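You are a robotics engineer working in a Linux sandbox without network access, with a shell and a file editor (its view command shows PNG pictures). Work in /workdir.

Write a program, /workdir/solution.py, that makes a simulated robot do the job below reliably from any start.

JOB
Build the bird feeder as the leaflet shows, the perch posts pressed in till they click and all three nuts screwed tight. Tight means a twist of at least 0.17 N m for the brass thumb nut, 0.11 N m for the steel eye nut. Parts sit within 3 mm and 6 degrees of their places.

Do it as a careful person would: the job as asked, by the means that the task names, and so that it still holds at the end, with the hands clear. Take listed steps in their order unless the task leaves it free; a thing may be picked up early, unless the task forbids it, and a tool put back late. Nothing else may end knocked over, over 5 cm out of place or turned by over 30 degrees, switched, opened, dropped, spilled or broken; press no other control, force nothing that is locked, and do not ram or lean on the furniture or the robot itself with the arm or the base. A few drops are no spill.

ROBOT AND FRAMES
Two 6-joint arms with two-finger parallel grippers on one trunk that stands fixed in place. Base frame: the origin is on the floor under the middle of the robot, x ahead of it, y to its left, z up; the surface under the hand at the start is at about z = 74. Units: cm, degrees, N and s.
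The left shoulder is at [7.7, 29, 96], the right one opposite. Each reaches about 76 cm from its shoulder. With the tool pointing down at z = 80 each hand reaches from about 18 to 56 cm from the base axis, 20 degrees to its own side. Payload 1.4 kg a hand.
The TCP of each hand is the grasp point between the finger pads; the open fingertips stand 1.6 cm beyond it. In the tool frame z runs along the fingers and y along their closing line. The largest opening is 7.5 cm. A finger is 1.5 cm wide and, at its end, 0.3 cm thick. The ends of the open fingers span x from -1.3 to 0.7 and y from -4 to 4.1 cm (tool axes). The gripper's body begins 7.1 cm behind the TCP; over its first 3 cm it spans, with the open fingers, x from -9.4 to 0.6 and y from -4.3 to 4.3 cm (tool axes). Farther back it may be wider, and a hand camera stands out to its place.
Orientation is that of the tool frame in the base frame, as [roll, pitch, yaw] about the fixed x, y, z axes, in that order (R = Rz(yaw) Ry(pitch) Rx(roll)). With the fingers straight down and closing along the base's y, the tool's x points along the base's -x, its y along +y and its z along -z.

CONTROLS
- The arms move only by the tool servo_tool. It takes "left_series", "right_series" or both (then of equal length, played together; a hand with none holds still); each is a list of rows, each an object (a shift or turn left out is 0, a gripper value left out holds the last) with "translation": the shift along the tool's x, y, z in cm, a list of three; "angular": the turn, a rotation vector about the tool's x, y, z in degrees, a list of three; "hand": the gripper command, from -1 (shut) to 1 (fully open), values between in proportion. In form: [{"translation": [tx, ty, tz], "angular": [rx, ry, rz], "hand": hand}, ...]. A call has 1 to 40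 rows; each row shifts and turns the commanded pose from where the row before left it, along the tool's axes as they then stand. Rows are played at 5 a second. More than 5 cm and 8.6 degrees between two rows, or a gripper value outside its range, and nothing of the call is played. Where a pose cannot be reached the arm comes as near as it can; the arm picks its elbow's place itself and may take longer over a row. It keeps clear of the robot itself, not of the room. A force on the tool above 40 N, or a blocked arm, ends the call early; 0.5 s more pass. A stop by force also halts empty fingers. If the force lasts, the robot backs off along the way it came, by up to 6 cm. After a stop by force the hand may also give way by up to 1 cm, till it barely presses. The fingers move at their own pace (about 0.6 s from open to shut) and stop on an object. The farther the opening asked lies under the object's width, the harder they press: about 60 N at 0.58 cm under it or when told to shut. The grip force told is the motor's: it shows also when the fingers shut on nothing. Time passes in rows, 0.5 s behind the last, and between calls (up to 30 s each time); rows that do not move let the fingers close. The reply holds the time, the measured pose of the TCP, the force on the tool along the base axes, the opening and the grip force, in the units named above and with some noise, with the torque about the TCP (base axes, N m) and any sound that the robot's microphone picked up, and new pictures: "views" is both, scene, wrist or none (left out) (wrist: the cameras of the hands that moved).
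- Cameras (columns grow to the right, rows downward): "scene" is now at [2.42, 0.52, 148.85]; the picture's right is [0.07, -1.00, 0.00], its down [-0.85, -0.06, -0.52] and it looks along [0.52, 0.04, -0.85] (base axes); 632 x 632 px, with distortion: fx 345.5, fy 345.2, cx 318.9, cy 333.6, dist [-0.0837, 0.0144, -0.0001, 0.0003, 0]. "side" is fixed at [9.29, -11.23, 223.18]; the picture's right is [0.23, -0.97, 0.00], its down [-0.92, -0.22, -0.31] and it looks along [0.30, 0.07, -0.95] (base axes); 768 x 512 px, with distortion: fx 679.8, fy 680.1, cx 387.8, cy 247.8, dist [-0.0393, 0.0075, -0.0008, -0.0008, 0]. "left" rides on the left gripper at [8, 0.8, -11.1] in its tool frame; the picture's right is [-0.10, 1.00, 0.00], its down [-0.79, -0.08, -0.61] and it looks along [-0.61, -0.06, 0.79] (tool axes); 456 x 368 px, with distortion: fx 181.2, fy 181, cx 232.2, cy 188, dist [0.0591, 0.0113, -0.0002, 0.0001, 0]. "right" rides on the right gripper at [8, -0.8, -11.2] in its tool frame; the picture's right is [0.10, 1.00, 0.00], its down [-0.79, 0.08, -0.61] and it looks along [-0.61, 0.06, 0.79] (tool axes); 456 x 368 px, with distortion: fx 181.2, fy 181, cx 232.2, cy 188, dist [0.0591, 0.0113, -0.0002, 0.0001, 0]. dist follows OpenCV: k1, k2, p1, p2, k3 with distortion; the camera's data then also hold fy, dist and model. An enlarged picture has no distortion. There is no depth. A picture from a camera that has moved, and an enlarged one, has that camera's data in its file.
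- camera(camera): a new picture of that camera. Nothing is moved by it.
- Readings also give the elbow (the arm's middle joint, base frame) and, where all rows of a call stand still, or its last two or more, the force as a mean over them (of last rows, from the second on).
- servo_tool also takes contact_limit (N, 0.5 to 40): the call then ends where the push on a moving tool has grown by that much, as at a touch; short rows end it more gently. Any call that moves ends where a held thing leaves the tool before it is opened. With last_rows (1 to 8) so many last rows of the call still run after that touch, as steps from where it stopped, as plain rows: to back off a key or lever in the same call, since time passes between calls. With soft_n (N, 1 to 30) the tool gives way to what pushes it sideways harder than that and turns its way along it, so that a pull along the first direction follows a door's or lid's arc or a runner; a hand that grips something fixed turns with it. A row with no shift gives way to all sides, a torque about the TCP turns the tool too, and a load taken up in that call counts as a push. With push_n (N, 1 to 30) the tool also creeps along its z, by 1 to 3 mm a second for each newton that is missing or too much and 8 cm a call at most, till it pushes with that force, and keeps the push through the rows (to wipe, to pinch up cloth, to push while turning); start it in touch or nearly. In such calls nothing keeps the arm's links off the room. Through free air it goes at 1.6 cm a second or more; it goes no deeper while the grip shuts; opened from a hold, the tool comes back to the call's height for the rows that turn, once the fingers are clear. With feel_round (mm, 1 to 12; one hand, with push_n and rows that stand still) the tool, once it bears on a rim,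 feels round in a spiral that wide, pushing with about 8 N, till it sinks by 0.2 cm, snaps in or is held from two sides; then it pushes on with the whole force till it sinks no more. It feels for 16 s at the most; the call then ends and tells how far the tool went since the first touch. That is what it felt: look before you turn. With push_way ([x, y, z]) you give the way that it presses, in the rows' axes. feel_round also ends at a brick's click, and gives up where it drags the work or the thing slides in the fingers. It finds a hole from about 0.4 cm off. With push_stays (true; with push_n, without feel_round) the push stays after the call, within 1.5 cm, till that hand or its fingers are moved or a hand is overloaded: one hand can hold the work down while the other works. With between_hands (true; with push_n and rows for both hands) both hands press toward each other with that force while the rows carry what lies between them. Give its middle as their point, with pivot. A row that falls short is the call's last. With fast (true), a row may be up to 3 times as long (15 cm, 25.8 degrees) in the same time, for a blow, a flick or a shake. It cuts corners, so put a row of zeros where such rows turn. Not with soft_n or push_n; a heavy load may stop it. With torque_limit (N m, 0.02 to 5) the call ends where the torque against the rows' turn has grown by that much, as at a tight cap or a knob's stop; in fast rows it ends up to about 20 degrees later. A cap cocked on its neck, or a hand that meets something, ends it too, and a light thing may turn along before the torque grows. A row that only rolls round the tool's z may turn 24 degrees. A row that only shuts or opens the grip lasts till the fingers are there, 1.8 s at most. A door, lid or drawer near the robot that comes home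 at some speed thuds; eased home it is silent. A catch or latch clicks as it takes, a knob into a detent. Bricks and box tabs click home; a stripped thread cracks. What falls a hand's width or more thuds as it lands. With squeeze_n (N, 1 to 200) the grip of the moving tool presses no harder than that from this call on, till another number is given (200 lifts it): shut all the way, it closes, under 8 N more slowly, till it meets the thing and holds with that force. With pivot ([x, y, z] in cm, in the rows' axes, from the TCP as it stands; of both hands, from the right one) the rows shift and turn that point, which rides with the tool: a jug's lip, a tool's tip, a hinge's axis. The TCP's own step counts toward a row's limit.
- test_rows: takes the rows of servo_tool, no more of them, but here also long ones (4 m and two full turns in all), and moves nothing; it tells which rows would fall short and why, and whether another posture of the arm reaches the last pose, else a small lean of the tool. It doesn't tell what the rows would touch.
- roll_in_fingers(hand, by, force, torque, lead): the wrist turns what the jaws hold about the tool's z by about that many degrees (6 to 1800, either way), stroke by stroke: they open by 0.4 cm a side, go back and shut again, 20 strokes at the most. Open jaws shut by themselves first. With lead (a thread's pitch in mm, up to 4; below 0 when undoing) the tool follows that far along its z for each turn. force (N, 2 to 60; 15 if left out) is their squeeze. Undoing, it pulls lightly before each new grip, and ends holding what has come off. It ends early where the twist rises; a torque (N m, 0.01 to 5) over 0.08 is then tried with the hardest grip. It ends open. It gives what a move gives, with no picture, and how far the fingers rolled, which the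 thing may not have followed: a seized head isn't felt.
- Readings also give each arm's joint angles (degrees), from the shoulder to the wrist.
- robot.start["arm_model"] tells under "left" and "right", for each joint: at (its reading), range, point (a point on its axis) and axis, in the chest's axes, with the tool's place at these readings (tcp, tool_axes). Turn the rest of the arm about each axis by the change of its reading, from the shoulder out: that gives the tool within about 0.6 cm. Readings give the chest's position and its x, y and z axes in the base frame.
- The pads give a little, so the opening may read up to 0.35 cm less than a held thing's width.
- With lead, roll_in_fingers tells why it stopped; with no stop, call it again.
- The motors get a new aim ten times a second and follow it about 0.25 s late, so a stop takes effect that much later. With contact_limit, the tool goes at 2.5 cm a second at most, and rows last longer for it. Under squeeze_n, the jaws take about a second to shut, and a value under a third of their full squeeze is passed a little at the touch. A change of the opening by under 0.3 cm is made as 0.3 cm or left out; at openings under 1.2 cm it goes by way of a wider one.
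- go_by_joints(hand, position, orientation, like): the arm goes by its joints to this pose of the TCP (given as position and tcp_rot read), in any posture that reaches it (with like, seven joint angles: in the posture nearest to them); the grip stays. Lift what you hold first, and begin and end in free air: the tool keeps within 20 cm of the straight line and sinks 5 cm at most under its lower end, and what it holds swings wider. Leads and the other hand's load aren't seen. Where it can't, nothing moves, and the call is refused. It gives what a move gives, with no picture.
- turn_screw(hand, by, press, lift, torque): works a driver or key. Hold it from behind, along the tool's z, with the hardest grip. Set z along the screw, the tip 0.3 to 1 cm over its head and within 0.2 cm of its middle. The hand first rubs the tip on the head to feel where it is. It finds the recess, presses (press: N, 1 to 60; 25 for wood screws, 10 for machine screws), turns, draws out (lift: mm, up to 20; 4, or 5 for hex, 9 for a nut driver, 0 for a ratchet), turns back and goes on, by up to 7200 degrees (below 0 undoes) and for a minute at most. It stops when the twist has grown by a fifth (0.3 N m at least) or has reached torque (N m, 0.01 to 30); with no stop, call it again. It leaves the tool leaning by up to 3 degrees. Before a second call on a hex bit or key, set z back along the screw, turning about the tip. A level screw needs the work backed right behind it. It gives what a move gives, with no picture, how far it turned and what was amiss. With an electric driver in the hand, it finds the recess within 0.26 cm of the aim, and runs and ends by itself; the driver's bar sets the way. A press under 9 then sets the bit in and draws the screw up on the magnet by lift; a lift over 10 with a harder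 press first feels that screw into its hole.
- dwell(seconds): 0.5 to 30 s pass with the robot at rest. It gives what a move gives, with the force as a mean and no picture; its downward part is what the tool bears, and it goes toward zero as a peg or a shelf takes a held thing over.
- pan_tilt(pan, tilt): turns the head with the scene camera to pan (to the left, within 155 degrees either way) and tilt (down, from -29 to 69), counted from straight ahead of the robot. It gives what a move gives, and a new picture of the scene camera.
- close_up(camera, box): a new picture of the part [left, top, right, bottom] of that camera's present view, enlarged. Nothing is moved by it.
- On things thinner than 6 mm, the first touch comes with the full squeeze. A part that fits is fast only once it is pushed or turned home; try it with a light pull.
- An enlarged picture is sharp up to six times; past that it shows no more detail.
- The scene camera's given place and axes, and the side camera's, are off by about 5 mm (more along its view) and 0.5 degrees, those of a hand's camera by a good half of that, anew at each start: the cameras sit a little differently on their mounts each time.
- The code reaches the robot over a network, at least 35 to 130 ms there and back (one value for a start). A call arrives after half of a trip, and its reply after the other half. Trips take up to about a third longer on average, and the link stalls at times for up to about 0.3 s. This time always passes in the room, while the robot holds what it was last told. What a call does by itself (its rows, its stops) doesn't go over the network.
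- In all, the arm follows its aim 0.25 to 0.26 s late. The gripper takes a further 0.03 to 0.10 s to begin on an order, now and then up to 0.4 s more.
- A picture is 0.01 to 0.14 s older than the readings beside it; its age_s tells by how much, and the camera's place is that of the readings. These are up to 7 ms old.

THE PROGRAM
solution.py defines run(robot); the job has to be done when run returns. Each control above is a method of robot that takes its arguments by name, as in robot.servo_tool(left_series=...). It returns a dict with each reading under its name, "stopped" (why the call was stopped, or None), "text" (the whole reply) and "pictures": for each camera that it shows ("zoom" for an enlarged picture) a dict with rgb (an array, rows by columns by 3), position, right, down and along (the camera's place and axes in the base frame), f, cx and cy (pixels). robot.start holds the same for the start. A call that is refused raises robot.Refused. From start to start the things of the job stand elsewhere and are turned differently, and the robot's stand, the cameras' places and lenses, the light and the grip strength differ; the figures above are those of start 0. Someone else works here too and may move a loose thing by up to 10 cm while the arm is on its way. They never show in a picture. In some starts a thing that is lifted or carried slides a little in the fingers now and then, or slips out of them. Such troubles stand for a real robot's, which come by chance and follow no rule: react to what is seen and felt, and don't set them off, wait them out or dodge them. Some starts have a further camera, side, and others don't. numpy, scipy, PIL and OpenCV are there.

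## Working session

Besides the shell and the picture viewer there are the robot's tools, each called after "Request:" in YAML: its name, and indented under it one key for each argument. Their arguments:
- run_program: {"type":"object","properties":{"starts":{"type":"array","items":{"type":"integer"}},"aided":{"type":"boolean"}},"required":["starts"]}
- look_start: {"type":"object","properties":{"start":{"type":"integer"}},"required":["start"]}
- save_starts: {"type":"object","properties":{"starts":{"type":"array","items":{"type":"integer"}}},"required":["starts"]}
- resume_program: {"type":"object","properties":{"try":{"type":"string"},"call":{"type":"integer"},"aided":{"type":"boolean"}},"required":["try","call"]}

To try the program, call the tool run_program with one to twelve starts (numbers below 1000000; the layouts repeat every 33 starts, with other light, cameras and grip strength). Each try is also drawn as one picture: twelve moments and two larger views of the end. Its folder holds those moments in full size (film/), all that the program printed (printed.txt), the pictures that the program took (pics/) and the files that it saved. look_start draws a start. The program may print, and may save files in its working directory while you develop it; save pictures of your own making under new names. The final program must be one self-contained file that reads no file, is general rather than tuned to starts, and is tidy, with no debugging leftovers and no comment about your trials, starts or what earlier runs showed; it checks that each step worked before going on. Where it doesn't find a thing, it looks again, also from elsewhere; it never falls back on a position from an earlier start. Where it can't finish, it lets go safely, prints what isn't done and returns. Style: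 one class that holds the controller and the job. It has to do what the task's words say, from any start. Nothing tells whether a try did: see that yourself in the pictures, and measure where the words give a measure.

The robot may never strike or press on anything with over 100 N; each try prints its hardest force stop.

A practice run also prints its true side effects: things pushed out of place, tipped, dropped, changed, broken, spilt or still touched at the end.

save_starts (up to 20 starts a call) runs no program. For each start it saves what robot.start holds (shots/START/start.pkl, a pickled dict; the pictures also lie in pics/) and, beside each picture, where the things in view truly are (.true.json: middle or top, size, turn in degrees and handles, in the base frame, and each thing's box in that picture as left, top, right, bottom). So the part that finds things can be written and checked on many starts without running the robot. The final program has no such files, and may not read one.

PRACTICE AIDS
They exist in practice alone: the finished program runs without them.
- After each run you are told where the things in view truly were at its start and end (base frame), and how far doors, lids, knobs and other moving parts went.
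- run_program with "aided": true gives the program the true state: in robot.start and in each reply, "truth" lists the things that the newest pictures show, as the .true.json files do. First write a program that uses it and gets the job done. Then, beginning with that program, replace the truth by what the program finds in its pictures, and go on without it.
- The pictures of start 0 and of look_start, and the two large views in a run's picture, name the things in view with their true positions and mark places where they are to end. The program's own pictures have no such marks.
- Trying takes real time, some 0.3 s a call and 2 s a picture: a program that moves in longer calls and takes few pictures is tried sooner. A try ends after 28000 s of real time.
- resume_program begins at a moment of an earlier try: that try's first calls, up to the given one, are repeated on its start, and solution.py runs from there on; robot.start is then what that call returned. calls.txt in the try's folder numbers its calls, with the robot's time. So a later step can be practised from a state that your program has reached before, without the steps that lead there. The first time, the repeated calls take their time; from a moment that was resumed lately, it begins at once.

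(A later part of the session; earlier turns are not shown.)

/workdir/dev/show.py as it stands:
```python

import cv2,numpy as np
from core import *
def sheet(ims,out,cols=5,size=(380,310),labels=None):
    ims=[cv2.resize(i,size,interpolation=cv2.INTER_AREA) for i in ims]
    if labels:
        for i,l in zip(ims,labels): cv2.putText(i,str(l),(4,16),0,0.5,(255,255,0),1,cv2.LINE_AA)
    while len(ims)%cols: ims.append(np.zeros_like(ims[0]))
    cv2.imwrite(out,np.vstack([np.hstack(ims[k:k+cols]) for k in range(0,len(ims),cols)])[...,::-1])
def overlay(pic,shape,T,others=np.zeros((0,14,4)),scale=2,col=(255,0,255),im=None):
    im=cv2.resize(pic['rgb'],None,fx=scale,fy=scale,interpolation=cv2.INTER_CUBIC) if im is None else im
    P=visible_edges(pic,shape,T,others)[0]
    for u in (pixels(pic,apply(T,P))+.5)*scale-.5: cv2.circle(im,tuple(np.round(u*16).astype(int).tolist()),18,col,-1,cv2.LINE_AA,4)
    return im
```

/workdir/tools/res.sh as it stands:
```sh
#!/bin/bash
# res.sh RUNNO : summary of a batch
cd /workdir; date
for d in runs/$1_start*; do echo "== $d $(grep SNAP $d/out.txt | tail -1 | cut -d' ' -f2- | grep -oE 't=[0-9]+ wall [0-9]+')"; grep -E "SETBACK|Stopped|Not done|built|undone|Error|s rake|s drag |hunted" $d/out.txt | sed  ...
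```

```bash
cd /workdir && cat src/30_class.py src/37_watch.py
```

```text
PARK = np.array([-120.0, 0, 125, 50, 90, 0])
AREA = box((16, 92), (-58, 58), (TABLE, TABLE + 8))
THINGS = ['floor', 'leaflet', 'roof', 'end 1', 'rack', 'end 2', 'pane 1', 'pane 2', 'rail 1', 'rail 2', 'holder', 'wedge',
          'cup 1', 'cup 2', 'post 1', 'post 2', 'post 3', 'post 4', 'thumb 1', 'thumb 2', 'pan 1', 'pan 2', 'bar', 'eye']
SQUEEZE = dict(cup=15, pan=30, post=50, thumb=40, eye=40)
MATES = dict(rail='post', end='rod', pane='end', roof='rod', bar='rod', thumb='rod', eye='bar')
OUT_OF_REACH = 'out of reach'
DEAD_END, NO_WAY = 9, 20    # the costs of a move from which no way on is known, and of one that cannot be made
FASTENED = ('post',) + NUTS
STANDS = dict(end='rack', pane='rack', post='holder')
SLOTS = dict(end=[turn(2, a) @ shift(-10.6, 0, 0.6) for a in (0, 180)], pane=[shift(0, y, 0.6) for y in (2.8, -2.8)],
             post=[shift(x, 0, 0.6) for x in (-6.3, -2.1, 2.1, 6.3)])


class Trouble(Exception):
    """A step did not work."""


class FeederBuilder:
    """The controller of the two arms and the job."""

    def __init__(self, robot):
        self.robot = robot
        self.rng = np.random.default_rng(0)
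        self.reply = robot.start
        self.lens = dict(robot.start['pictures'])
        self.reading = {h: self.tool_reading(h) for h in SIDE}
        self.command = dict(self.reading)
        self.angles = {h: joint_angles(h, self.reading[h]) for h in SIDE}
        self.width = {h: self.reply[h + '_width'] for h in SIDE}
        self.mount = {h: inv(self.reading[h]) @ camera_pose(self.lens[h]) for h in SIDE}
        self.value, self.parent, self.index, self.cov = {}, {}, {}, np.zeros((0, 0))
        self.things, self.table_tone, self.table = [], {}, None
        self.seat, self.fast, self.home = {}, set(), {}    # fitted parts, fastened ones, stands' own places
        self.pinch, self.adrift, self.mirages, self.clicks, self.setbacks = {}, set(), [], 0, 0
        self.start_filter()

    def note(self, *words):
        """A hook for progress reports."""

    # ------------------------------------------------------------ the filter
    # Each entry is a pose relative to its parent (a thing, a hand or the room), except the joints'
    # errors.  A hand's true pose is base * arm(readings + errors) * local, where `local` takes up
    # what the arm's model leaves unexplained near the present posture.

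    def start_filter(self):
        self.enter('scene', camera_pose(self.lens['scene']), spread((0.5, 0.5, 0.9), 0.5))
        for h, s in SIDE.items():
            at_shoulder = adjoint(shift(6, 30 * s, 96))
            self.enter(h + ' base', np.eye(4), at_shoulder @ spread(1.5, 0.7) @ at_shoulder.T)
            self.enter(h + ' joints', np.array([0, 0, -1.0, 0, 0, 0, 0, 0, 0.3, 0.6, 0.9, 0]),
                       np.diag([0.7, 0.8, 1.2, 3.5, 2.5, 2.5, 0.01, 0.06, 0.2, 0.4, 0.8, 0.5]) ** 2)
            self.enter(h + ' local', np.eye(4), spread(0.1, 0.15))
            self.enter(h + ' eye', self.mount[h], spread(0.35, 0.3), h)
            now = self.angles[h]
            self.angles[h] = joint_angles(h, shift(35, 20 * s, 88) @ turn(1, 180))
            tool = self.pose(h)
            self.update(self.rates(h, None)[:3], delta(tool, links(h, self.angles[h])[-1])[:3], 0.7 ** 2 * np.eye(3))
            self.angles[h] = now

    def enter(self, name, value, cov, parent=None):
        """Sets an entry anew, with no tie to the others."""
        if name not in self.index:
            self.index[name] = slice(len(self.cov), len(self.cov) + len(cov))
            self.cov = np.pad(self.cov, (0, len(cov)))
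        i = self.index[name]
        self.cov[i, :] = self.cov[:, i] = 0
        self.cov[i, i] = cov
        self.value[name], self.parent[name] = value, parent

    def attach(self, name, parent):
        """From now on a thing moves with this parent."""
        change = np.eye(len(self.cov))
        change[self.index[name]] = self.rates(name, parent)
        self.cov = change @ self.cov @ change.T
        self.value[name], self.parent[name] = inv(self.pose(parent)) @ self.pose(name), parent

    def loosen(self, name, cov):
        self.cov[self.index[name], self.index[name]] += cov

    def joint_errors(self, hand, q):
        errors = self.value[hand + ' joints']
        return errors[:6] + errors[6:] * joint_loads(hand, links(hand, q))

    def pose(self, name):
        """The true pose of a thing, camera or hand in the room."""
        if name is None:
            return np.eye(4)
        if name in SIDE:
            return self.true_tool(name, self.angles[name])
        return self.pose(self.parent[name]) @ self.value[name]

    def true_tool(self, hand, q):
        return self.value[hand + ' base'] @ links(hand, q + self.joint_errors(hand, q))[-1] @ self.value[hand + ' local']

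    def angles_for(self, hand, T):
        """The joint readings at which the tool truly is at T (one pose, or many with the present sag)."""
        q = joint_angles(hand, inv(self.value[hand + ' base']) @ T @ inv(self.value[hand + ' local']))
        rough = q - self.joint_errors(hand, self.angles[hand])
        return q - self.joint_errors(hand, rough) if q.ndim == 1 else rough

    def twists(self, name):
        A = np.zeros((6, len(self.cov)))
        while name is not None and name not in SIDE:
            A[:, self.index[name]] = adjoint(self.pose(name))
            name = self.parent[name]
        if name is not None:
            q, base = self.angles[name], adjoint(self.value[name + ' base'])
            J = base @ joint_twists(name, links(name, q + self.joint_errors(name, q)))
            A[:, self.index[name + ' base']] = base
            A[:, self.index[name + ' joints']] = np.c_[J, J * joint_loads(name, links(name, q))]
            A[:, self.index[name + ' local']] = adjoint(self.pose(name))
        return A

    def rates(self, name, seen_from):
        """How a thing's pose relative to another changes with the filter's entries."""
        return adjoint(inv(self.pose(name))) @ (self.twists(name) - self.twists(seen_from))

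    def doubt(self, name, seen_from):
        A = self.rates(name, seen_from)
        return A @ self.cov @ A.T

    def update(self, A, miss, noise, rounds=1, relinearise=None):
        before, change = dict(self.value), np.zeros(len(self.cov))
        for k in range(rounds):
            if k:
                A, miss = relinearise()
            gain = np.linalg.solve(A @ self.cov @ A.T + noise, A @ self.cov).T
            change = gain @ (miss + A @ change)
            for name, i in self.index.items():
                self.value[name] = before[name] + change[i] if before[name].ndim == 1 else before[name] @ step(change[i])
        keep = np.eye(len(self.cov)) - gain @ A
        self.cov = keep @ self.cov @ keep.T + gain @ noise @ gain.T

    def measure(self, name, seen_from, T, noise):
        """Tells the filter that a thing's pose relative to another is T."""
        def linearise():
            return self.rates(name, seen_from), delta(inv(self.pose(seen_from)) @ self.pose(name), T)
        A, miss = linearise()
        self.update(A, miss, noise, 3 if np.linalg.norm(miss[3:]) > DEG else 1, linearise)

    def tool_reading(self, hand):
        R = Rotation.from_euler('xyz', self.reply[hand + '_tcp_rot'], degrees=True).as_matrix()
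        return frame(R, self.reply[hand + '_position'])

    def arm_is_at(self, hand, reading):
        """Takes in a new reading; the farther the arm went, the less its local error still holds."""
        q = joint_angles(hand, reading)
        if np.isnan(q).any():
            q = np.delete(self.reply[hand + '_joint angles'], 2)
        went = np.linalg.norm(q - self.angles[hand])
        self.reading[hand], self.angles[hand] = reading, q
        if went > 0.3:
            name, keep = hand + ' local', np.exp(-0.01 - went / 120 - (went / 60) ** 2)
            i = self.index[name]
            self.cov[i, :] *= keep
            self.cov[:, i] *= keep
            self.loosen(name, (1 - keep ** 2) * spread(0.1, 0.15))
            self.value[name] = step(keep * delta(np.eye(4), self.value[name]))

    # ------------------------------------------------------------ looking

    def eye(self, camera):
        return camera if camera == 'scene' else camera + ' eye'

    def shape(self, name):
        return fingers_shape(self.width[name]) if name in SIDE else SHAPES[kind(name)]

    def zoom(self, camera, points, margin=1.0):
        """An enlarged picture of some points of the room, or None if they are out of view."""
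        lens = self.lens[camera]
        size = np.array(lens['rgb'].shape[1::-1])
        P = apply(inv(self.pose(self.eye(camera))), points)
        P = P[P[:, 2] > 2]
        if not len(P):
            return None
        uv = pixels(lens, P)
        pad = margin * lens['f'] / P[:, 2].min()
        low, high = np.clip(uv.min(0) - pad, 0, size), np.clip(uv.max(0) + pad, 0, size)
        if (high - low).min() < 4:
            return None
        half = np.maximum((high - low) / 2, size / 12)
        middle = np.clip((low + high) / 2, half, size - half)
        corners = [int(round(v)) for v in np.r_[middle - half, middle + half]]
        picture = self.ask('close_up', camera=camera, box=corners)['pictures']['zoom']
        picture['camera'] = camera
        if camera in SIDE:
            self.arm_is_at(camera, camera_pose(picture) @ inv(self.mount[camera]))
        return picture

    def in_view(self, picture):
        """The things that may show in a picture, with their poses in its camera's frame."""
        view, size = inv(self.pose(self.eye(picture['camera']))), np.array(picture['rgb'].shape[1::-1])
        poses = {n: view @ self.pose(n) for n in self.things}
        corners = {n: pixels(picture, apply(T, self.shape(n)['corners'])) for n, T in poses.items()}
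        return {n: poses[n] for n, uv in corners.items() if (uv.max(0) > 0).all() and (uv.min(0) < size).all()}

    def screens(self, picture, *names):
        """The solids, in the camera's frame, that may hide some things in a picture."""
        camera = picture['camera']
        view = inv(self.pose(self.eye(camera)))
        solids = [moved_solids(T, self.shape(n)['solids'], 0.12 * (n in self.seat)) for n, T in self.in_view(picture).items() if n not in names]
        for h in SIDE:
            if h not in names:
                solids.append(moved_solids(view @ self.pose(h), gripper_solids(self.width[h]), 0.1 if h == camera else 0.5))
            if h != camera:
                solids.append(moved_solids(view, self.arm_solids(h)))
        return np.concatenate(solids + [moved_solids(view, PLATE_SOLID)])

    def arm_solids(self, hand):
        F = self.true_links(hand)
        return np.array([moved_solids(F[link], solid, 0.25) for link, _, solid in ARM_PIECES[hand]])

    def true_links(self, hand):
        q = self.angles[hand]
        return [self.value[hand + ' base'] @ F for F in links(hand, q + self.joint_errors(hand, q))[:-1]] + [self.pose(hand)]

    def fit(self, picture, name, T=None, extra=0.0):
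        """Fits a thing near where it is expected, or near the pose T; `extra` widens the search."""
        eye, shape = self.eye(picture['camera']), self.shape(name)
        if T is None:
            T, cov = self.pose(name), self.doubt(name, eye)
        else:
            A = adjoint(inv(T)) @ self.twists(eye)
            cov = A @ self.cov @ A.T
        T = inv(self.pose(eye)) @ T
        found = fit_pose(picture, shape, T, 2 * cov + spread(0.03, 0.1) + extra, self.screens(picture, name), self.rng)
        found['moved'] = np.linalg.norm(apply(found['pose'], shape['middle']) - apply(T, shape['middle']))
        found['colour'] = found['part'] = 0.0
        if found['score']:
            found['part'] = found['count'] / len(visible_edges(endless(picture), shape, found['pose'], NOTHING)[0])
            inside = sample(tones(picture), found['inside'][None])[0] - self.table_tone[picture['camera']]
            found['colour'] = likeness(inside, shape['colour']).mean() if shape['colour'] else 1.0
        return found

    def edge_on(self, picture, name):
        """Whether a picture shows a pane so narrow that it tells nothing about its place within its own plane."""
        return kind(name) == 'pane' and abs(unit((inv(self.pose(name)) @ self.pose(self.eye(picture['camera'])))[:3, 3] - 4 * UP)[1]) < 0.2

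    def accept(self, picture, name, found, flaws=0.0):
        info, pull = found['info'].copy(), found['pull'].copy()
        if kind(name) in ROUND:
            info[5, :] = info[:, 5] = pull[5] = 0
        noise = np.linalg.inv(info + np.linalg.inv(spread(20, 90)))
        flaws += spread((0.5, 0.01, 0.5), (0.03, 5, 0.03)) if self.edge_on(picture, name) else spread(0.01, 0.03)
        self.measure(name, self.eye(picture['camera']), found['pose'] @ step(noise @ pull), noise + flaws)

    # ------------------------------------------------------------ moving

    def ask(self, tool, **arguments):
        try:
            reply = getattr(self.robot, tool)(**arguments)
        except self.robot.Refused as refusal:
            raise Trouble(f'the robot refused a call: {refusal}') from refusal
        self.clicks += any(said.startswith('heard') and 'snap' in said for said in reply['text'].splitlines())
        return reply

    def call(self, tool, **arguments):
        self.reply = self.ask(tool, **arguments)
        for h in SIDE:
            if h + '_position' in self.reply:
                self.arm_is_at(h, self.tool_reading(h))
                self.width[h] = self.reply[h + '_width']
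        return self.reply

    def play(self, ways, opening=None, **options):
        """Plays commanded poses, a list for each hand; gives why it stopped, or None."""
        count = max(len(way) for way in ways.values())
        for first in range(0, count, 40):
            series, lines = {}, {}
            for h, way in ways.items():
                lines[h] = [self.command[h]] + (list(way) + [way[-1]] * count)[first:min(first + 40, count)]
                series[h + '_series'] = rows(lines[h][0], lines[h][1:])
                if opening is not None:
                    series[h + '_series'][0]['hand'] = float(np.clip(opening / 3.75 - 1, -1, 1))
            reply = self.call('servo_tool', **series, **options)
            trouble = reply['stopped'] or (OUT_OF_REACH in reply['text'] and OUT_OF_REACH)
            for h, line in lines.items():
                if not trouble:
                    self.command[h] = line[-1]
                elif 'lies on the row' in reply['text']:
                    self.command[h] = nearest_on(line, self.reading[h])
                else:
                    self.command[h] = self.reading[h]
            self.adrift.update(ways if trouble else ())
            for h in filter(self.held, ways):
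                if 'left the tool' in str(trouble) or self.width[h] < min(0.4 * self.pinch[h], 0.5):
                    self.forget(self.held(h))
                    raise Trouble('a part slipped out of the fingers')
            if trouble:
                return trouble
        return None

    def held(self, hand):
        return next((n for n in self.things if self.parent[n] == hand), None)

    def carrier(self, name):
        """The hand that a thing moves with, or None."""
        return name if name is None or name in SIDE else self.carrier(self.parent[name])

    def joint_way(self, hand, waypoints, length=4.7, angle=8.2):
        """Commanded poses through some sets of joint readings, as few as the rows' limits allow."""
        last, q = self.command[hand], joint_angles(hand, self.command[hand])
        q = self.angles[hand] if np.isnan(q).any() else q
        dense = []
        for goal in waypoints:
            dense += list(np.linspace(q, goal, 2 + int(3 * np.abs(goal - q).max()))[1:])
            q = goal
        poses, way = links(hand, np.array(dense))[-1], []
        for T, following in zip(poses[:-1], poses[1:]):
            turned = np.arccos(np.clip((np.sum(last[:3, :3] * following[:3, :3]) - 1) / 2, -1, 1)) / DEG
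            if np.linalg.norm(following[:3, 3] - last[:3, 3]) > length or turned > angle:
                way.append(T)
                last = T
        return way + [poses[-1]]

    def commanded(self, hand, T):
        q = self.angles_for(hand, T)
        if np.isnan(q).any():
            raise Trouble(f'the {hand} arm is too short for a pose')
        return links(hand, q)[-1]

    def glide(self, hand, T, length=3.0, angle=6.0, **options):
        """Takes the tool straight to the true pose T."""
        return self.play({hand: straight(self.command[hand], self.commanded(hand, T), length, angle)}, **options)


    # ------------------------------------------------------------ keeping track of things

    def refit(self, picture, name, keen=False):
        """Brings a thing's pose up to date from a picture.  The head also seeks round about for a loose
        thing that fits badly; with `keen`, any camera does for any thing.  True if it was seen, False if it
        is not there, None if the picture cannot tell."""
        found, slack, widened = self.fit(picture, name), self.slack(name), 0
        roams = (keen or (picture['camera'] == 'scene' and self.parent[name] is None)) and not self.edge_on(picture, name)
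        for scale, count, score in ((1, 25, 0.55), (12, 60, 0.65)) if roams else ():
            if found['count'] >= 8 and (found['score'] < 0.72 or (keen and scale == 1)):
                wider = self.fit(picture, name, extra=scale * slack)
                if wider['score'] > max(found['score'] + 0.06, score) and wider['count'] >= count:
                    found, widened = wider, scale
        self.note('fit', name, picture, found)
        if found['count'] < 20 or found['part'] < 0.08:
            return None
        score = found['score'] + 0.13 * (name == 'eye')    # bright steel takes the colour of what is behind it
        if score < 0.38:
            return False if found['part'] > 0.4 else None
        if score < 0.4 + 0.01 * min(found['odd'], 35) + 0.15 * (kind(name) in ('pane', 'rod')):
            return None
        if name not in SIDE and (widened or found['odd'] > 20):
            self.loosen(name, max(widened, 0.1) * slack)
        if picture['camera'] in SIDE and found['odd'] > 20 and self.parent.get(name) not in SIDE:
            self.loosen(picture['camera'] + ' local', spread(0.1, 0.15))
        self.accept(picture, name, found)
        return True

    def slack(self, name):
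        """How far a thing may slide unnoticed: on the table, in the fingers, or in its seat."""
        if name in SIDE or kind(name) == 'rod':
            return np.zeros((6, 6))
        if self.parent[name] in SIDE:
            A = adjoint(inv(self.value[name]) @ shift(0, 0, 0.5))
            return A @ spread((0.4, 0.03, 0.4), (1, 8, 1)) @ A.T
        if self.parent[name]:
            return spread(0.15, 1.5) if name in self.seat or self.parent[name] != 'floor' else spread(0.3, 5)
        return level_spread(self.pose(name), self.shape(name)['middle'], 0.6, 40 / self.shape(name)['size'].max(), 0.01, 0.05)

    def inspect(self, camera, name, also=(), margin=1.2):
        """Takes a close look at a thing, and at some others beside it."""
        picture = self.zoom(camera, apply(self.pose(name), self.shape(name)['corners']), margin)
        if picture is None:
            return None
        for other in also:
            self.refit(picture, other)
        return self.refit(picture, name, True)

    def follow(self, name):
        """Keeps track of the floor or the rack from the head, however far it has been shifted."""
        T, shape = self.pose(name), self.shape(name)
        self.loosen(name, level_spread(T, shape['middle'], 0.03, 0.1, 0, 0))
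        if self.inspect('scene', name, margin=2.5) is not False:
            return
        picture, fits = self.zoom('scene', apply(T, shape['corners']), 11), []
        for way in box(*[np.arange(-10.5, 11, 3.5)] * 2, (0,)):
            self.value[name] = shift(*way) @ T
            fits.append(self.fit(picture, name, extra=level_spread(T, shape['middle'], 1.8, 8)))
        self.value[name] = T
        found = max(fits, key=lambda f: f['score'] * (f['part'] > 0.2))
        if found['score'] < 0.55:
            raise Trouble(f'the {name} is not to be seen')
        self.loosen(name, level_spread(T, shape['middle'], 10, 20, 0.01, 0.05))
        self.accept(picture, name, found)
        raise Trouble(f'the {name} has been moved')

    def look_around(self, hand):
        """Tells where a hand is from all that its camera sees."""
        eye = hand + ' eye'
        picture = self.zoom(hand, apply(self.pose(eye), box((-9, 9), (-8, 3), (10,))), 0)
        if hand not in self.table_tone:
            self.learn_table(picture)
        standing = {n: T for n, T in self.in_view(picture).items() if not self.carrier(n)}
        floor, at_hand = inv(self.pose(eye)) @ self.pose('floor'), adjoint(inv(self.pose('floor')) @ self.pose(hand))
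        for scale in (2, 10) if standing else ():
            shape = scenery([(inv(floor) @ T, self.shape(n)) for n, T in standing.items()])
            cov = scale * (self.doubt('floor', eye) + at_hand @ spread(0.1, 0.2) @ at_hand.T)
            found = fit_pose(picture, shape, floor, cov, self.screens(picture, *standing), self.rng)
            self.note('around', picture, shape, found, apart(floor, found['pose']))
            if found['score'] > 0.5 and found['count'] > 25:
                self.loosen(hand + ' local', spread(0.1, 0.15) * (found['odd'] > 5))
                self.accept(picture, 'floor', found, at_hand @ spread(0.1, 0.25) @ at_hand.T)
                break
        if 'floor' in standing:
            self.refit(picture, 'floor')

    def learn_fingers(self, hand):
        """Finds how the hand's camera sits, from the open fingers in its picture."""
        picture = self.zoom(hand, apply(self.pose(hand), box((-3, 1), (-5.5, 5.5), (-3, 1.6))), 0.5)
        return self.refit(picture, hand)
```

```bash
cd /workdir && cat src/20_fit.py src/70_job.py; tools/res.sh 041
```

```text
# ---------------------------------------------------------------- fitting shapes to pictures
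# Poses here are those of a thing in the camera's frame; pictures are free of distortion.

NOTHING = np.zeros((0, 14, 4))
CONTRAST = dict(glass=0.06, drab=0.08)    # the step in tone that makes half an edge, for materials with faint ones


def camera_pose(picture):
    u, _, v = np.linalg.svd(np.c_[picture['right'], picture['down'], picture['along']])
    return frame(u @ v, picture['position'])


def pixels(picture, P):
    ray = P[..., :2] / np.maximum(P[..., 2:], 0.5)
    if 'dist' in picture:
        r2 = np.minimum((ray ** 2).sum(-1, keepdims=True), 4)
        ray = ray * (1 + picture['dist'][0] * r2 + picture['dist'][1] * r2 ** 2)
    return ray * picture['f'] + [picture['cx'], picture['cy']]


def hidden(P, solids):
    """Which points have a solid between them and the origin."""
    if not len(solids) or not len(P):
        return np.zeros(len(P), bool)
    S = solids.astype(np.float32)
    rate = (P.astype(np.float32) @ S[..., :3].reshape(-1, 3).T).reshape(len(P), *S.shape[:2])
    rate[np.abs(rate) < 1e-6] = 1e-6
    t = -S[..., 3] / rate
    enter, leave = np.where(rate < 0, t, -np.inf).max(2), np.where(rate > 0, t, np.inf).min(2)
    return ((enter < leave) & (enter < 1) & (leave > 0)).any(1)


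def visible_edges(picture, shape, T, others):
    """Edge points in sight, their normals in the picture, which are on the outline, and their rows."""
    E = shape['edges']
    sight = unit(E[:, :3] - inv(T)[:3, 3])
    across = unit(np.cross(E[:, 3:6], sight))
    P = E[:, :3] + across * E[:, 12:]
    facing = -np.einsum('nfk,nk->nf', E[:, 6:12].reshape(-1, 2, 3), sight)
    round_body = E[:, 12] != 0
    C = apply(T, P)
    uv = pixels(picture, C)
    size = np.array(picture['rgb'].shape[1::-1])
    i = np.flatnonzero((round_body | (facing.max(1) > 0.08)) & (C[:, 2] > 2) & (uv > 3).all(1) & (uv < size - 4).all(1)
                       & (np.abs((E[:, 3:6] * sight).sum(1)) < 0.97))
    i = i[~hidden(C[i], np.concatenate([moved_solids(T, shape['solids'], -shape['shrink']), others]))]
    outward = across[i] * np.sign(E[i, 12:] + ((E[i, 6:9] + E[i, 9:12]) * across[i]).sum(1, keepdims=True))
    along = unit(pixels(picture, apply(T, P[i] + 0.01 * E[i, 3:6])) - uv[i])
    normals = along[:, ::-1] * [-1, 1]
    normals *= np.where((normals * (pixels(picture, apply(T, P[i] + 0.01 * outward)) - uv[i])).sum(1) < 0, -1, 1)[:, None]
    return P[i], normals, (round_body | (facing.min(1) < 0))[i], i


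def pixel_rates(picture, T, P):
    """How the points' pixels move with the six-vector of the pose."""
    C = apply(T, P)
    A = np.zeros((len(P), 2, 3))
    A[:, 0, 0] = A[:, 1, 1] = picture['f'] / C[:, 2]
    A[:, :, 2] = -picture['f'] * C[:, :2] / C[:, 2:] ** 2
    A = A @ T[:3, :3]
    return np.concatenate([A, np.cross(P[:, None], A)], 2)


def tones(picture):
    """Log brightness, red against blue, and green against both."""
    if 'tones' not in picture:
        g = np.log(cv2.GaussianBlur(picture['rgb'].astype(np.float32), (0, 0), 0.7) + 25)
        picture['tones'] = np.dstack([g.mean(2), 1.5 * (g[..., 0] - g[..., 2]), 2 * g[..., 1] - g[..., 0] - g[..., 2]])
    return picture['tones']


def edge_maps(picture, level):
    """Edge strength (0 to 1) for eight directions, in a picture made `level` times smaller."""
    if level not in picture:
        small = cv2.resize(tones(picture), None, fx=1 / level, fy=1 / level, interpolation=cv2.INTER_AREA)
        gx, gy = cv2.Sobel(small, cv2.CV_32F, 1, 0) / 4, cv2.Sobel(small, cv2.CV_32F, 0, 1) / 4
        a, b = (gx * gx - gy * gy).sum(2), 2 * (gx * gy).sum(2)
        power = [np.maximum(a * float(np.cos(t)) + b * float(np.sin(t)), 0) for t in np.arange(8) * np.pi / 4]
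        picture[level] = np.array([cv2.GaussianBlur(e / (e + 0.02), (0, 0), 0.8) for e in power])
    return picture[level]


def rough_poses(picture, shape, T, cov, others, rng):
    """The few best poses within the covariance, by an annealed random search."""
    P, normals = visible_edges(picture, shape, T, others)[:2]
    if len(P) < 8:
        return [T]
    some = rng.permutation(len(P))[:160]
    P, normals = P[some], normals[some]
    J = pixel_rates(picture, T, P)
    H = np.einsum('nai,naj->ij', J, J) / len(P)
    doubt = np.sqrt(np.trace(H @ cov))
    if doubt < 2:
        return [T]
    uv = pixels(picture, apply(T, P))
    way = np.round(np.arctan2(normals[:, 1], normals[:, 0]) * 8 / np.pi).astype(int) % 8
    prior, best, scatter = np.linalg.inv(cov), np.zeros((1, 6)), 1.5 * cov
    for level in [n for n in (8, 4, 2) if n < max(doubt / 3, 2.1)]:
        maps = edge_maps(picture, level)
        for narrow in (1.0, 0.6):
            tried = np.repeat(best, 900 // len(best), 0)
            tried = np.vstack([best, tried + rng.multivariate_normal(np.zeros(6), scatter, len(tried), check_valid='ignore')])
            at = ((uv.ravel() + tried @ J.reshape(-1, 6).T).reshape(len(tried), -1, 2) + 0.5) / level
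            at = np.clip(at, 0, np.array(maps.shape[:0:-1]) - 1).astype(np.int32)
            score = maps[way, at[..., 1], at[..., 0]].mean(1) - 0.004 * ((tried @ prior) * tried).sum(1)
            best = tried[np.argsort(-score)[:30]]
            scatter = np.linalg.inv(prior + H / (level * narrow) ** 2)
    distinct = []
    for d in best:
        if all((d - e) @ H @ (d - e) > 16 for e in distinct):
            distinct.append(d)
    return [T @ step(d) for d in distinct[:3]] + [T]


def sample(image, uv):
    uv = uv.astype(np.float32)
    return cv2.remap(image, uv[..., 0], uv[..., 1], cv2.INTER_LINEAR, borderMode=cv2.BORDER_REPLICATE)


def edge_peaks(picture, uv, normals, reach, contrast=0.11):
    """Offsets and strengths (0 to 1) of the edges that cross each normal."""
    across = normals[:, None] * np.arange(-reach - 2, reach + 3)[:, None]
    along = normals[:, ::-1] * [-1, 1]
    strip = sum(sample(tones(picture), (uv + along * k)[:, None] + across) for k in (-1.5, 0, 1.5)) / 3
    g = np.linalg.norm(strip[:, 2:] - strip[:, :-2], axis=2)
    a, b, c = g[:, :-2], g[:, 1:-1], g[:, 2:]
    peak = (b >= a) & (b > c)
    offsets = np.arange(-reach, reach + 1) + np.where(peak, 0.5 * (a - c) / np.minimum(a - 2 * b + c, -1e-6), 0)
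    return offsets, np.where(peak, b * b / (b * b + contrast ** 2), 0)


def refine_pose(picture, shape, T, expected, cov, others, widths=(4, 2, 1)):
    """Draws the edges onto the picture's.  Gives the pose, how well it fits, and what the picture
    alone says about it (information matrix and vector)."""
    prior = np.linalg.inv(cov)
    for width in widths:
        P, normals, outline, _ = visible_edges(picture, shape, T, others)
        if len(P) < 8:
            return dict(pose=T, score=0.0, count=len(P))
        C = apply(T, P)
        J = np.einsum('na,nai->ni', normals, pixel_rates(picture, T, P))
        fuzz = max(1.0, 0.02 * picture['f'] / np.median(C[:, 2]))
        width = max(width, fuzz)
        offsets, strength = edge_peaks(picture, pixels(picture, C), normals, int(3 * width + 1), CONTRAST.get(shape['colour'], 0.11))
        d, off = np.zeros(6), delta(expected, T)
        for _ in range(6):
            w = strength * np.exp(-0.5 * ((offsets - (J @ d)[:, None]) / width) ** 2)
            total = w.sum(1)
            aim = (w * offsets).sum(1) / (total + 1e-9)
            weight = min(1, 40 / len(P)) / (0.6 * width) ** 2 * total / (total + 0.25)
            H, b = (J.T * weight) @ J, J.T @ (weight * aim)
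            d = np.linalg.solve(H + prior, b - prior @ off)
        T = T @ step(d)
    off = delta(expected, T)
    return dict(pose=T, score=w.max(1).mean(), count=len(P), info=H, pull=b - H @ d, odd=off @ prior @ off,
                inside=(pixels(picture, C) - (2 + 4 * fuzz) * normals)[outline | ~outline.any()])


def fit_pose(picture, shape, T, cov, others, rng):
    fits = [refine_pose(picture, shape, start, T, cov, others) for start in rough_poses(picture, shape, T, cov, others, rng)]
    return max(fits, key=lambda f: f['score'] - 0.002 * f.get('odd', 0))


    # ------------------------------------------------------------ the job

    def begin(self):
        """Parks the arms and finds the things from the head."""
        self.insist(self.play({h: self.joint_way(h, [PARK]) for h in SIDE}))
        self.lens['scene'] = self.call('pan_tilt', pan=0, tilt=58)['pictures']['scene']
        self.enter('scene', camera_pose(self.lens['scene']), spread((0.5, 0.5, 0.9), 0.5))
        for _ in range(3):
            picture = self.survey()
            self.learn_table(picture)
            self.search(picture, THINGS)
            self.note('survey', picture)
            if 'floor' in self.things:
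                return self.learn_extent(picture)
        raise Trouble('the floor is not to be seen')

    def learn_hands(self):
        """Lets each hand look at the table, which tells the errors of its readings."""
        for hand, s in SIDE.items():
            self.travel(hand, shift(30, 22 * s, 96) @ turn(2, -25 * s) @ turn(1, 165), 7.5)
            self.look_around(hand)
            self.learn_fingers(hand)
            self.look_around(hand)
            self.park(hand)

    def install(self, sort):
        """Takes one more part of a kind into the feeder, if need be by way of the table."""
        for name in filter(None, map(self.held, SIDE)):
            if self.destination(self.carrier(name), self.fitting_goal(name)) is None and tilt(self.pose(name)) > 45 and sort != 'post':
                self.hand_over(self.carrier(name))
            return self.deliver(name, self.fitting_goal(name))
        if not self.free_places(sort):
            return None
        if not self.loose_parts(sort):
            self.hunt([n for n in THINGS if kind(n) == sort and n not in self.seat])
        names = sorted(self.loose_parts(sort), key=lambda n: (self.parent[n] != 'floor', self.pose(n)[0, 3] * (-1 if sort == 'pane' else 1)))
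        self.bring_floor_in_reach(names[0])
        for helps in range(9):
            move = next(filter(None, map(self.plan, names[:1] if sort == 'pane' else names)), None)
            self.note('move', move)
            names = [move['name'] if move else names[0]]
            if (not move or (move['cost'] > 4 and helps < 3)) and self.make_way(names[0]) and names[0] in self.things:
                continue
            if not move or names[0] not in self.things:
                break
            self.carry_out(move)
            if move['goal']['fits']:
                return None
        raise Trouble(f'{names[0]} cannot be brought to its place')

    def fasten(self, name):
        if name in self.seat:
            (self.press_post if kind(name) == 'post' else self.tighten)(name)

    def get_clear(self, hand):
        """After a setback: frees a hand from what it touches."""
        if not self.held(hand) and self.reply[hand + '_finger_force'] > 5:
            self.grip(hand, min(self.width[hand] + 1.2, 7.5))
        if np.abs(self.angles[hand] - PARK).max() > 3:
            with contextlib.suppress(Trouble):
                self.lift_out(hand)

    def recover(self, keep):
        """Puts things in order after a setback.  A part that is held is put down, unless `keep` is its kind."""
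        for hand in SIDE:
            self.get_clear(hand)
        self.take_stock()
        for name in filter(None, map(self.held, SIDE)):
            if kind(name) != keep:
                self.set_aside(name)

    def persist(self, task, *arguments, tries=8):
        """Does a task; after each setback it recovers and tries again."""
        for self.setbacks in range(tries):
            try:
                if self.setbacks:
                    again = task == self.install and (self.setbacks % 2 or arguments == ('pane',))
                    self.recover(arguments[0] if again else None)
                task(*arguments)
                self.note('snap', task.__name__, arguments)
                return
            except (Trouble, ArithmeticError, LookupError, ValueError, cv2.error) as trouble:
                self.note('setback', trouble)
                last = trouble
        raise Trouble(last)

    def attempt(self, task, *arguments):
        """Does a task that the feeder can do without; if it fails, only puts things in order."""
        try:
            self.persist(task, *arguments, tries=4)
        except Trouble as trouble:
            print('Left undone:', trouble)
            self.persist(self.recover, None)

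    def assemble(self):
        """Goes through the leaflet's steps, leaving out what is done."""
        for sort in PLACES:
            if self.free_places(sort) and sort in ('post', 'end'):
                self.attempt(self.centre_floor if sort == 'post' else self.fetch_from_behind)
            for _ in range(2 * len(PLACES[sort].poses)):
                for name in [n for n in self.seat if kind(n) == sort and sort in FASTENED and n not in self.fast]:
                    self.persist(self.fasten, name)
                if self.free_places(sort):
                    self.persist(self.install, sort)
            if sort == 'thumb' and 'eye' not in self.fast:    # the second nut may have eased the first
                self.persist(self.fasten, next(n for n in self.seat if kind(n) == sort))

    def undone(self):
        """What is still missing of the job, in words."""
        missing = [f'{len(self.free_places(sort))} x {sort} not fitted' for sort in PLACES if self.free_places(sort)]
        return missing + [f'{n} not fastened' for n in self.seat if kind(n) in FASTENED and n not in self.fast]

    def wind_up(self):
        """Sets down what is held and takes both hands away, as far as that can be done."""
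        for hand in SIDE:
            with contextlib.suppress(Trouble):
                self.get_clear(hand)
                if self.held(hand):
                    self.set_aside(self.held(hand))
            with contextlib.suppress(Trouble):
                self.park(hand)

    def build(self):
        try:
            self.begin()
            self.persist(self.learn_hands)
            for _ in range(2):
                if self.undone():
                    self.assemble()
                    self.persist(self.take_stock)
        except Trouble as trouble:
            print('Stopped:', trouble)
        self.wind_up()
        if self.home:
            with contextlib.suppress(Trouble):
                self.attempt(self.put_back)
            self.wind_up()
        print('Not done: ' + '; '.join(self.undone()) if self.undone() else 'The bird feeder is built.')


def run(robot):
    FeederBuilder(robot).build()
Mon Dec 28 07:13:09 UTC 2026
== runs/041_start53 t=1290 wall 2529
#198 231s SETBACK pan 2 does not go in [install, carry_out, deliver, fit_in, lead_in]
#267 329s drag floor [-10.   1.   0.] ('pan 2', 'left', (2.712502360298679))
#440 540s drag rack [0. 6. 0.] ('end 2', 'right', (0.22913711864899558))
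#546 688s SETBACK stopped in row 2 (left hand): the force on the tool passed its limit at 40 N (the readings are from after the stop) [install, carry_out, pick, close_on, insist]
#671 825s SETBACK a part slipped out of the fingers [install, carry_out, pick, lift_out, lift, slide, nudge, play]
#962 1100s SETBACK pane 1 jams [install, carry_out, deliver, fit_in, lower]
#1037 1164s SETBACK pane 1 jams [install, deliver, fit_in, lower]
#1072 1202s SETBACK pane 1 jams [install, deliver, fit_in, lower]
#1114 1247s SETBACK pane 1 jams [install, deliver, fit_in, lower]
#1151 1290s SETBACK pane 1 jams [install, deliver, fit_in, lower]
    elif w[0]=='setback': print('#%d %.0fs SETBACK'%(s.robot.n,s.robot.t),w[1],[(f.name,f.lineno) for f in traceback.extract_tb(w[1].__traceback__)[1:]] if isinstance(w[1],Trouble) else trac
AssertionError: enough
== runs/041_start54 t=1158 wall 2007
#104 119s SETBACK pan 1 is not where it was [install, carry_out, pick, close_on, make_sure]
#197 232s drag floor [-8. -3.  0.] ('pan 2', 'left', (3.7400554895993015))
#207 241s SETBACK the left arm is too short for a pose [centre_floor, ease, drag, close_on, home_in, nudge, commanded]
#219 249s drag floor [-8. -3.  0.] ('pan 1', 'right', (1.7338064135076827))
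#352 419s drag rack [ 0. -6.  0.] ('end 2', 'right', (0.2575547526616742))
#878 1028s SETBACK stopped in row 1 (left hand): the force on the tool passed its limit at 40 N (the readings are from after the stop) [install, carry_out, pick, close_on, home_in, insist]
#891 1051s SETBACK stopped in row 19 (left hand): the arm was blocked [install, carry_out, pick, close_on, hover, travel, go, insist]
#903 1060s rake roof left 2.459898071802776 [-5.98 -0.48  0.  ] 24.00000000000003
#906 1072s SETBACK the left arm is too short for a pose [install, make_way, rake, glide, commanded]
#909 1079s SETBACK out of reach [recover, take_stock, park, go, insist]
#921 1085s rake roof left 4.386075725009688 [-6.   -0.18  0.  ] 32.0
#932 1106s raked None [2.7, 0.1, -0.6]
#943 1116s rake roof left 4.485190204197455 [-6.   -0.11  0.  ] 42.5
#955 1141s raked None [-0.5, -0.3, 2.5]
#967 1158s SETBACK stopped in row 18 (left hand): the arm was blocked [install, carry_out, pick, close_on, hover, travel, go, insist]
    elif w[0]=='setback': print('#%d %.0fs SETBACK'%(s.robot.n,s.robot.t),w[1],[(f.name,f.lineno) for f in traceback.extract_tb(w[1].__traceback__)[1:]] if isinstance(w[1],Trouble) else trac
AssertionError: enough
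== runs/041_start55 t=1568 wall 2744
#47 46s SETBACK wedge has been moved [install, carry_out, pick, close_on, make_sure]
#142 158s drag floor [-8. -1.  0.] ('floor', 'left', (3.9115876155364253))
The bird feeder is built.
== runs/041_start56 t=1636 wall 3085
#184 202s SETBACK a part slipped out of the fingers [install, carry_out, deliver, fit_in, bring_over, hover, travel, go, play]
#686 791s SETBACK pane 1 does not sit in its place [install, carry_out, deliver, fit_in, check_seat]
#1064 1232s SETBACK out of reach [install, carry_out, deliver, fit_in, start_nut, swing]
The bird feeder is built.
== runs/041_start57 t=971 wall 1831
#720 795s SETBACK pane 1 jams [install, carry_out, deliver, fit_in, lower]
#760 838s SETBACK pane 1 jams [install, deliver, fit_in, lower]
#798 878s SETBACK pane 1 jams [install, deliver, fit_in, lower]
#838 919s SETBACK pane 1 jams [install, deliver, fit_in, lower]
#893 971s SETBACK pane 1 jams [install, deliver, fit_in, lower]
    elif w[0]=='setback': print('#%d %.0fs SETBACK'%(s.robot.n,s.robot.t),w[1],[(f.name,f.lineno) for f in traceback.extract_tb(w[1].__traceback__)[1:]] if isinstance(w[1],Trouble) else trac
AssertionError: enough
== runs/041_start59 t=1556 wall 2983
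hunted; missing ['post 4', 'pan 2']
hunted; missing ['post 4', 'pan 2']
hunted; missing ['post 4']
hunted; missing ['post 4']
hunted; missing ['post 4']
hunted; missing ['post 4']
hunted; missing ['post 4']
hunted; missing ['post 4']
hunted; missing ['post 4']
hunted; missing ['post 4']
hunted; missing ['post 4']
hunted; missing ['post 4']
hunted; missing ['post 4']
hunted; missing ['post 4']
hunted; missing []
hunted; missing []
#943 1099s SETBACK stopped in row 8 (right hand): the held thing left the tool [fasten, tighten, swing]
#982 1150s SETBACK thumb 2 has been moved [install, carry_out, pick, close_on, make_sure]
The bird feeder is built.
```

```bash
cd /workdir && cat tools/seg.sh; W=230 tools/seg.sh 041_start53 925 965 f | tail -90
```

```text
#!/bin/bash
# seg.sh RUN FROMCALL TOCALL [f] : compact log; f = with fits
awk -v a=$2 -v b=$3 -v f=$4 '{ if ($1 ~ /^#[0-9]+$/) n=substr($1,2)+0; else if ($1=="SNAP") n=$2+0; if (n<a || n>b) next;
 if ($1 ~ /^\[/) { if (f!="") { nm=$3; k=4; if ($4 !~ /^s[0-9]/) {nm=nm $4; k=5}; printf "%s%s:%s/%s/%s/%s ", $1, substr($2,1,1), nm, substr($k,2), substr($(k+3),6), substr($NF,4) } }
 else if ($1=="off") printf " %s", substr($0,7); else printf "\n%s ", $0 }' runs/$1/out.txt | sed 's/  */ /g' | cut -c1-${W:-200}
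echo

#931 1082s lowered stopped in row 4 (right hand): the force on the tool changed by as much as was asked; the commanded pose now lies on the row's line, as far along as the tool got [-1.4, -0.4, -0.3] off [-0.19 0.76 6.23 -0.19 0.5
#939 1087s lowered stopped in row 3 (right hand): the force on the tool changed by as much as was asked; the commanded pose now lies on the row's line, as far along as the tool got [-1.4, -1.3, -0.2] off [-0.17 0.92 5.68 -0.17 0.8
#947 1092s lowered stopped in row 4 (right hand): the force on the tool changed by as much as was asked; the commanded pose now lies on the row's line, as far along as the tool got [-0.5, -0.7, -0.5] off [-0.17 1.05 5.44 -0.17 0.9
#955 1097s lowered stopped in row 3 (right hand): the force on the tool changed by as much as was asked; the commanded pose now lies on the row's line, as far along as the tool got [-0.6, -1.1, -1.5] off [-0.23 0.98 5.46 -0.23 0.9
#962 1100s SETBACK pane 1 jams [('install', 2941), ('carry_out', 2331), ('deliver', 2338), ('fit_in', 2487), ('lower', 2474)] 
SNAP 962 setback t=1100 wall 2086 cpu 145 {'servo_tool': 1355, 'pan_tilt': 2, 'close_up': 580, 'go_by_joints': 1} 
#963 1101s pulled 0.19 [0.7, -0.5, -2.0] 
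#964 1102s pulled 0.46 [-0.5, 1.2, -1.7] 
#965 1103s pulled 0.69 [-0.3, -0.4, -1.4] 
```

```bash
cd /workdir && W=420 tools/seg.sh 041_start53 860 940 f | tail -70
```

```text
#865 1022s before closing [ 0.01 -0.03 0.01 0.01 0. -0. ] [-1.6, 0.1, 0.1] 
#866 1024s closed 0.22 0.3 [683]r:pane1/0.58/0.18/4 
#868 1026s in hand [-0.09 0. -0.01 -0. -0.18 0. ] [684]s:floor/0.85/0.01/0 
#869 1026s carry pane 1 zmax 97 [685]s:floor/0.86/0.00/0 [686]r:ALL/0.58/0.07/0 [687]r:floor/0.69/0.11/2 [688]r:end1/0.60/0.14/2 [689]r:end2/0.59/0.11/2 [690]r:pane1/0.65/0.18/5 [691]s:floor/0.87/0.02/1 [692]s:end1/0.70/0.02/1 [693]s:end2/0.70/0.03/1 [694]s:pane1/0.73/0.39/22 [695]r:floor/0.83/0.18/4 [696]r:end1/0.61/0.10/1 [697]r:end2/0.60/0.09/3 [698]r:pane1/0.60/0.16/3 [699]r:floor/0.00/0.00/0 [700]r:end1/0.64/0.0
#881 1040s probed 0.3 [2.5, 0.6, 5.4] [-0.15, -0.03, 0.17] [707]s:floor/0.88/0.01/0 [708]s:floor/0.86/0.02/0 [709]s:end1/0.68/0.01/0 [710]s:end2/0.69/0.04/1 [711]s:pane1/0.74/0.41/26 [712]r:floor/0.84/0.25/7 [713]r:end1/0.58/0.06/1 [714]r:end2/0.62/0.08/3 [715]r:pane1/0.53/0.14/2 [716]r:floor/0.00/0.25/0 [717]r:end1/0.61/0.08/5 [718]r:end2/0.00/0.00/0 [719]r:pane1/0.49/0.19/3 [720]r:floor/0.87/0.06/2 [721]r:end1/0.00
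#889 1048s probed 0.33 [1.0, 0.3, 4.6] [-0.15, 0.0, 0.02] [724]s:floor/0.88/0.01/0 [725]s:floor/0.81/0.02/1 [726]s:end1/0.69/0.01/0 [727]s:end2/0.70/0.03/1 [728]s:pane1/0.72/0.39/25 [729]r:floor/0.84/0.09/1 [730]r:end1/0.60/0.05/1 [731]r:end2/0.59/0.02/0 [732]r:pane1/0.57/0.12/1 [733]r:floor/0.00/0.24/0 [734]r:end1/0.61/0.10/6 [735]r:end2/0.00/0.00/0 [736]r:pane1/0.55/0.13/4 [737]r:floor/0.87/0.06/2 [738]r:end1/0.00/
#897 1054s probed 0.37 [2.6, 0.3, 6.3] [-0.25, -0.03, 0.02] [741]s:floor/0.88/0.00/0 [742]s:floor/0.85/0.02/1 [743]s:end1/0.68/0.01/0 [744]s:end2/0.72/0.02/1 [745]s:pane1/0.74/0.36/24 [746]r:floor/0.80/0.19/5 [747]r:end1/0.60/0.05/1 [748]r:end2/0.60/0.03/1 [749]r:pane1/0.54/0.12/1 [750]r:floor/0.00/0.22/0 [751]r:end1/0.63/0.08/4 [752]r:end2/0.00/0.00/0 [753]r:pane1/0.51/0.23/4 [754]r:floor/0.87/0.06/2 [755]r:end1/0.0
#906 1063s probed 0.48 [0.9, 1.6, 13.0] [-0.43, -0.05, 0.16] [758]s:floor/0.87/0.01/0 [759]s:floor/0.86/0.02/0 [760]s:end1/0.70/0.01/0 [761]s:end2/0.71/0.02/0 [762]s:pane1/0.76/0.90/3 [763]r:floor/0.85/0.13/3 [764]r:end1/0.60/0.19/6 [765]r:end2/0.57/0.05/1 [766]r:pane1/0.35/0.06/8 [767]r:floor/0.00/0.00/0 [768]r:end1/0.64/0.02/0 [769]r:end2/0.00/0.00/0 [770]r:pane1/0.56/0.05/4 [771]r:floor/0.90/0.06/2 [772]r:end1/0.0
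#917 1074s probed 0.8 [2.1, 1.5, 1.6] [-0.09, -0.01, -0.02] [775]s:floor/0.87/0.00/0 [776]s:floor/0.80/0.03/1 [777]s:end1/0.66/0.01/0 [778]s:end2/0.70/0.02/1 [779]s:pane1/0.76/1.09/21 [780]r:floor/0.81/0.18/4 [781]r:end1/0.63/0.20/15 [782]r:end2/0.61/0.08/3 [783]r:pane1/0.53/0.08/9 [784]r:floor/0.00/0.00/0 [785]r:end1/0.68/0.04/1 [786]r:end2/0.00/0.00/0 [787]r:pane1/0.49/0.13/3 [788]r:floor/0.00/0.00/0 [789]r:end1/0.
#923 1077s lowered stopped in row 3 (right hand): the force on the tool changed by as much as was asked; the commanded pose now lies on the row's line, as far along as the tool got [-0.9, -1.2, -0.1] off [0.12 1.02 6.08 0.12 0.61 6.37][792]s:floor/0.87/0.00/0 [793]s:floor/0.81/0.02/0 [794]s:end1/0.68/0.04/2 [795]s:end2/0.72/0.03/1 [796]s:pane1/0.66/0.49/28 [797]r:floor/0.90/0.10/2 [798]r:end1/0.58/0.07/2 [799]r:end2/
#931 1082s lowered stopped in row 4 (right hand): the force on the tool changed by as much as was asked; the commanded pose now lies on the row's line, as far along as the tool got [-1.4, -0.4, -0.3] off [-0.19 0.76 6.23 -0.19 0.55 6.23][809]s:floor/0.86/0.01/0 [810]s:floor/0.83/0.03/1 [811]s:end1/0.71/0.03/1 [812]s:end2/0.71/0.04/3 [813]s:pane1/0.74/0.60/14 [814]r:floor/0.90/0.04/1 [815]r:end1/0.61/0.09/2 [816]r:end
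#939 1087s lowered stopped in row 3 (right hand): the force on the tool changed by as much as was asked; the commanded pose now lies on the row's line, as far along as the tool got [-1.4, -1.3, -0.2] off [-0.17 0.92 5.68 -0.17 0.81 5.66][826]s:floor/0.87/0.01/0 [827]s:floor/0.81/0.04/1 [828]s:end1/0.71/0.04/1 [829]s:end2/0.71/0.03/1 [830]s:pane1/0.72/0.26/7 [831]r:floor/0.84/0.12/5 [832]r:end1/0.59/0.05/1 [833]r:end2
```

```bash
cd /workdir && cat tools/pics.py; python3 tools/pics.py 041_start53 694 698 711 762 779 783
```

```text
#!/usr/bin/env python3
"""pics.py [RUN] k1 k2 ... | a-b  -> tmp/a.jpg of the fit overlays"""
import sys,glob,os,cv2; sys.path.insert(0,'/workdir/dev')
from show import sheet
a=sys.argv[1:]; d=sorted(glob.glob('/workdir/runs/*_start*'))[-1]
if '_' in a[0]: d='/workdir/runs/'+a.pop(0)
fs=sorted(glob.glob(d+'/f0*.jpg')+glob.glob(d+'/f1*.jpg')+glob.glob(d+'/f2*.jpg')); out=[]
for x in a:
    lo,hi=(map(int,x.split('-')) if '-' in x else (int(x),int(x)))
    out+=[f for f in fs if lo<=int(f[-8:-4])<=hi] or [f for f in fs if int(f[-8:-4])<=lo][-1:]
n=len(out); cols=1 if n==1 else 2 if n<=4 else 3 if n<=9 else 4 if n<=16 else 5
w={1:800,2:600,3:450,4:360,5:300}[cols]
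if os.path.exists('/workdir/tmp/a.jpg'): os.remove('/workdir/tmp/a.jpg')
sheet([cv2.imread(f)[...,::-1] for f in out],'/workdir/tmp/a.jpg',cols,(w,int(w*.8)),[f[-8:-4] for f in out])
```

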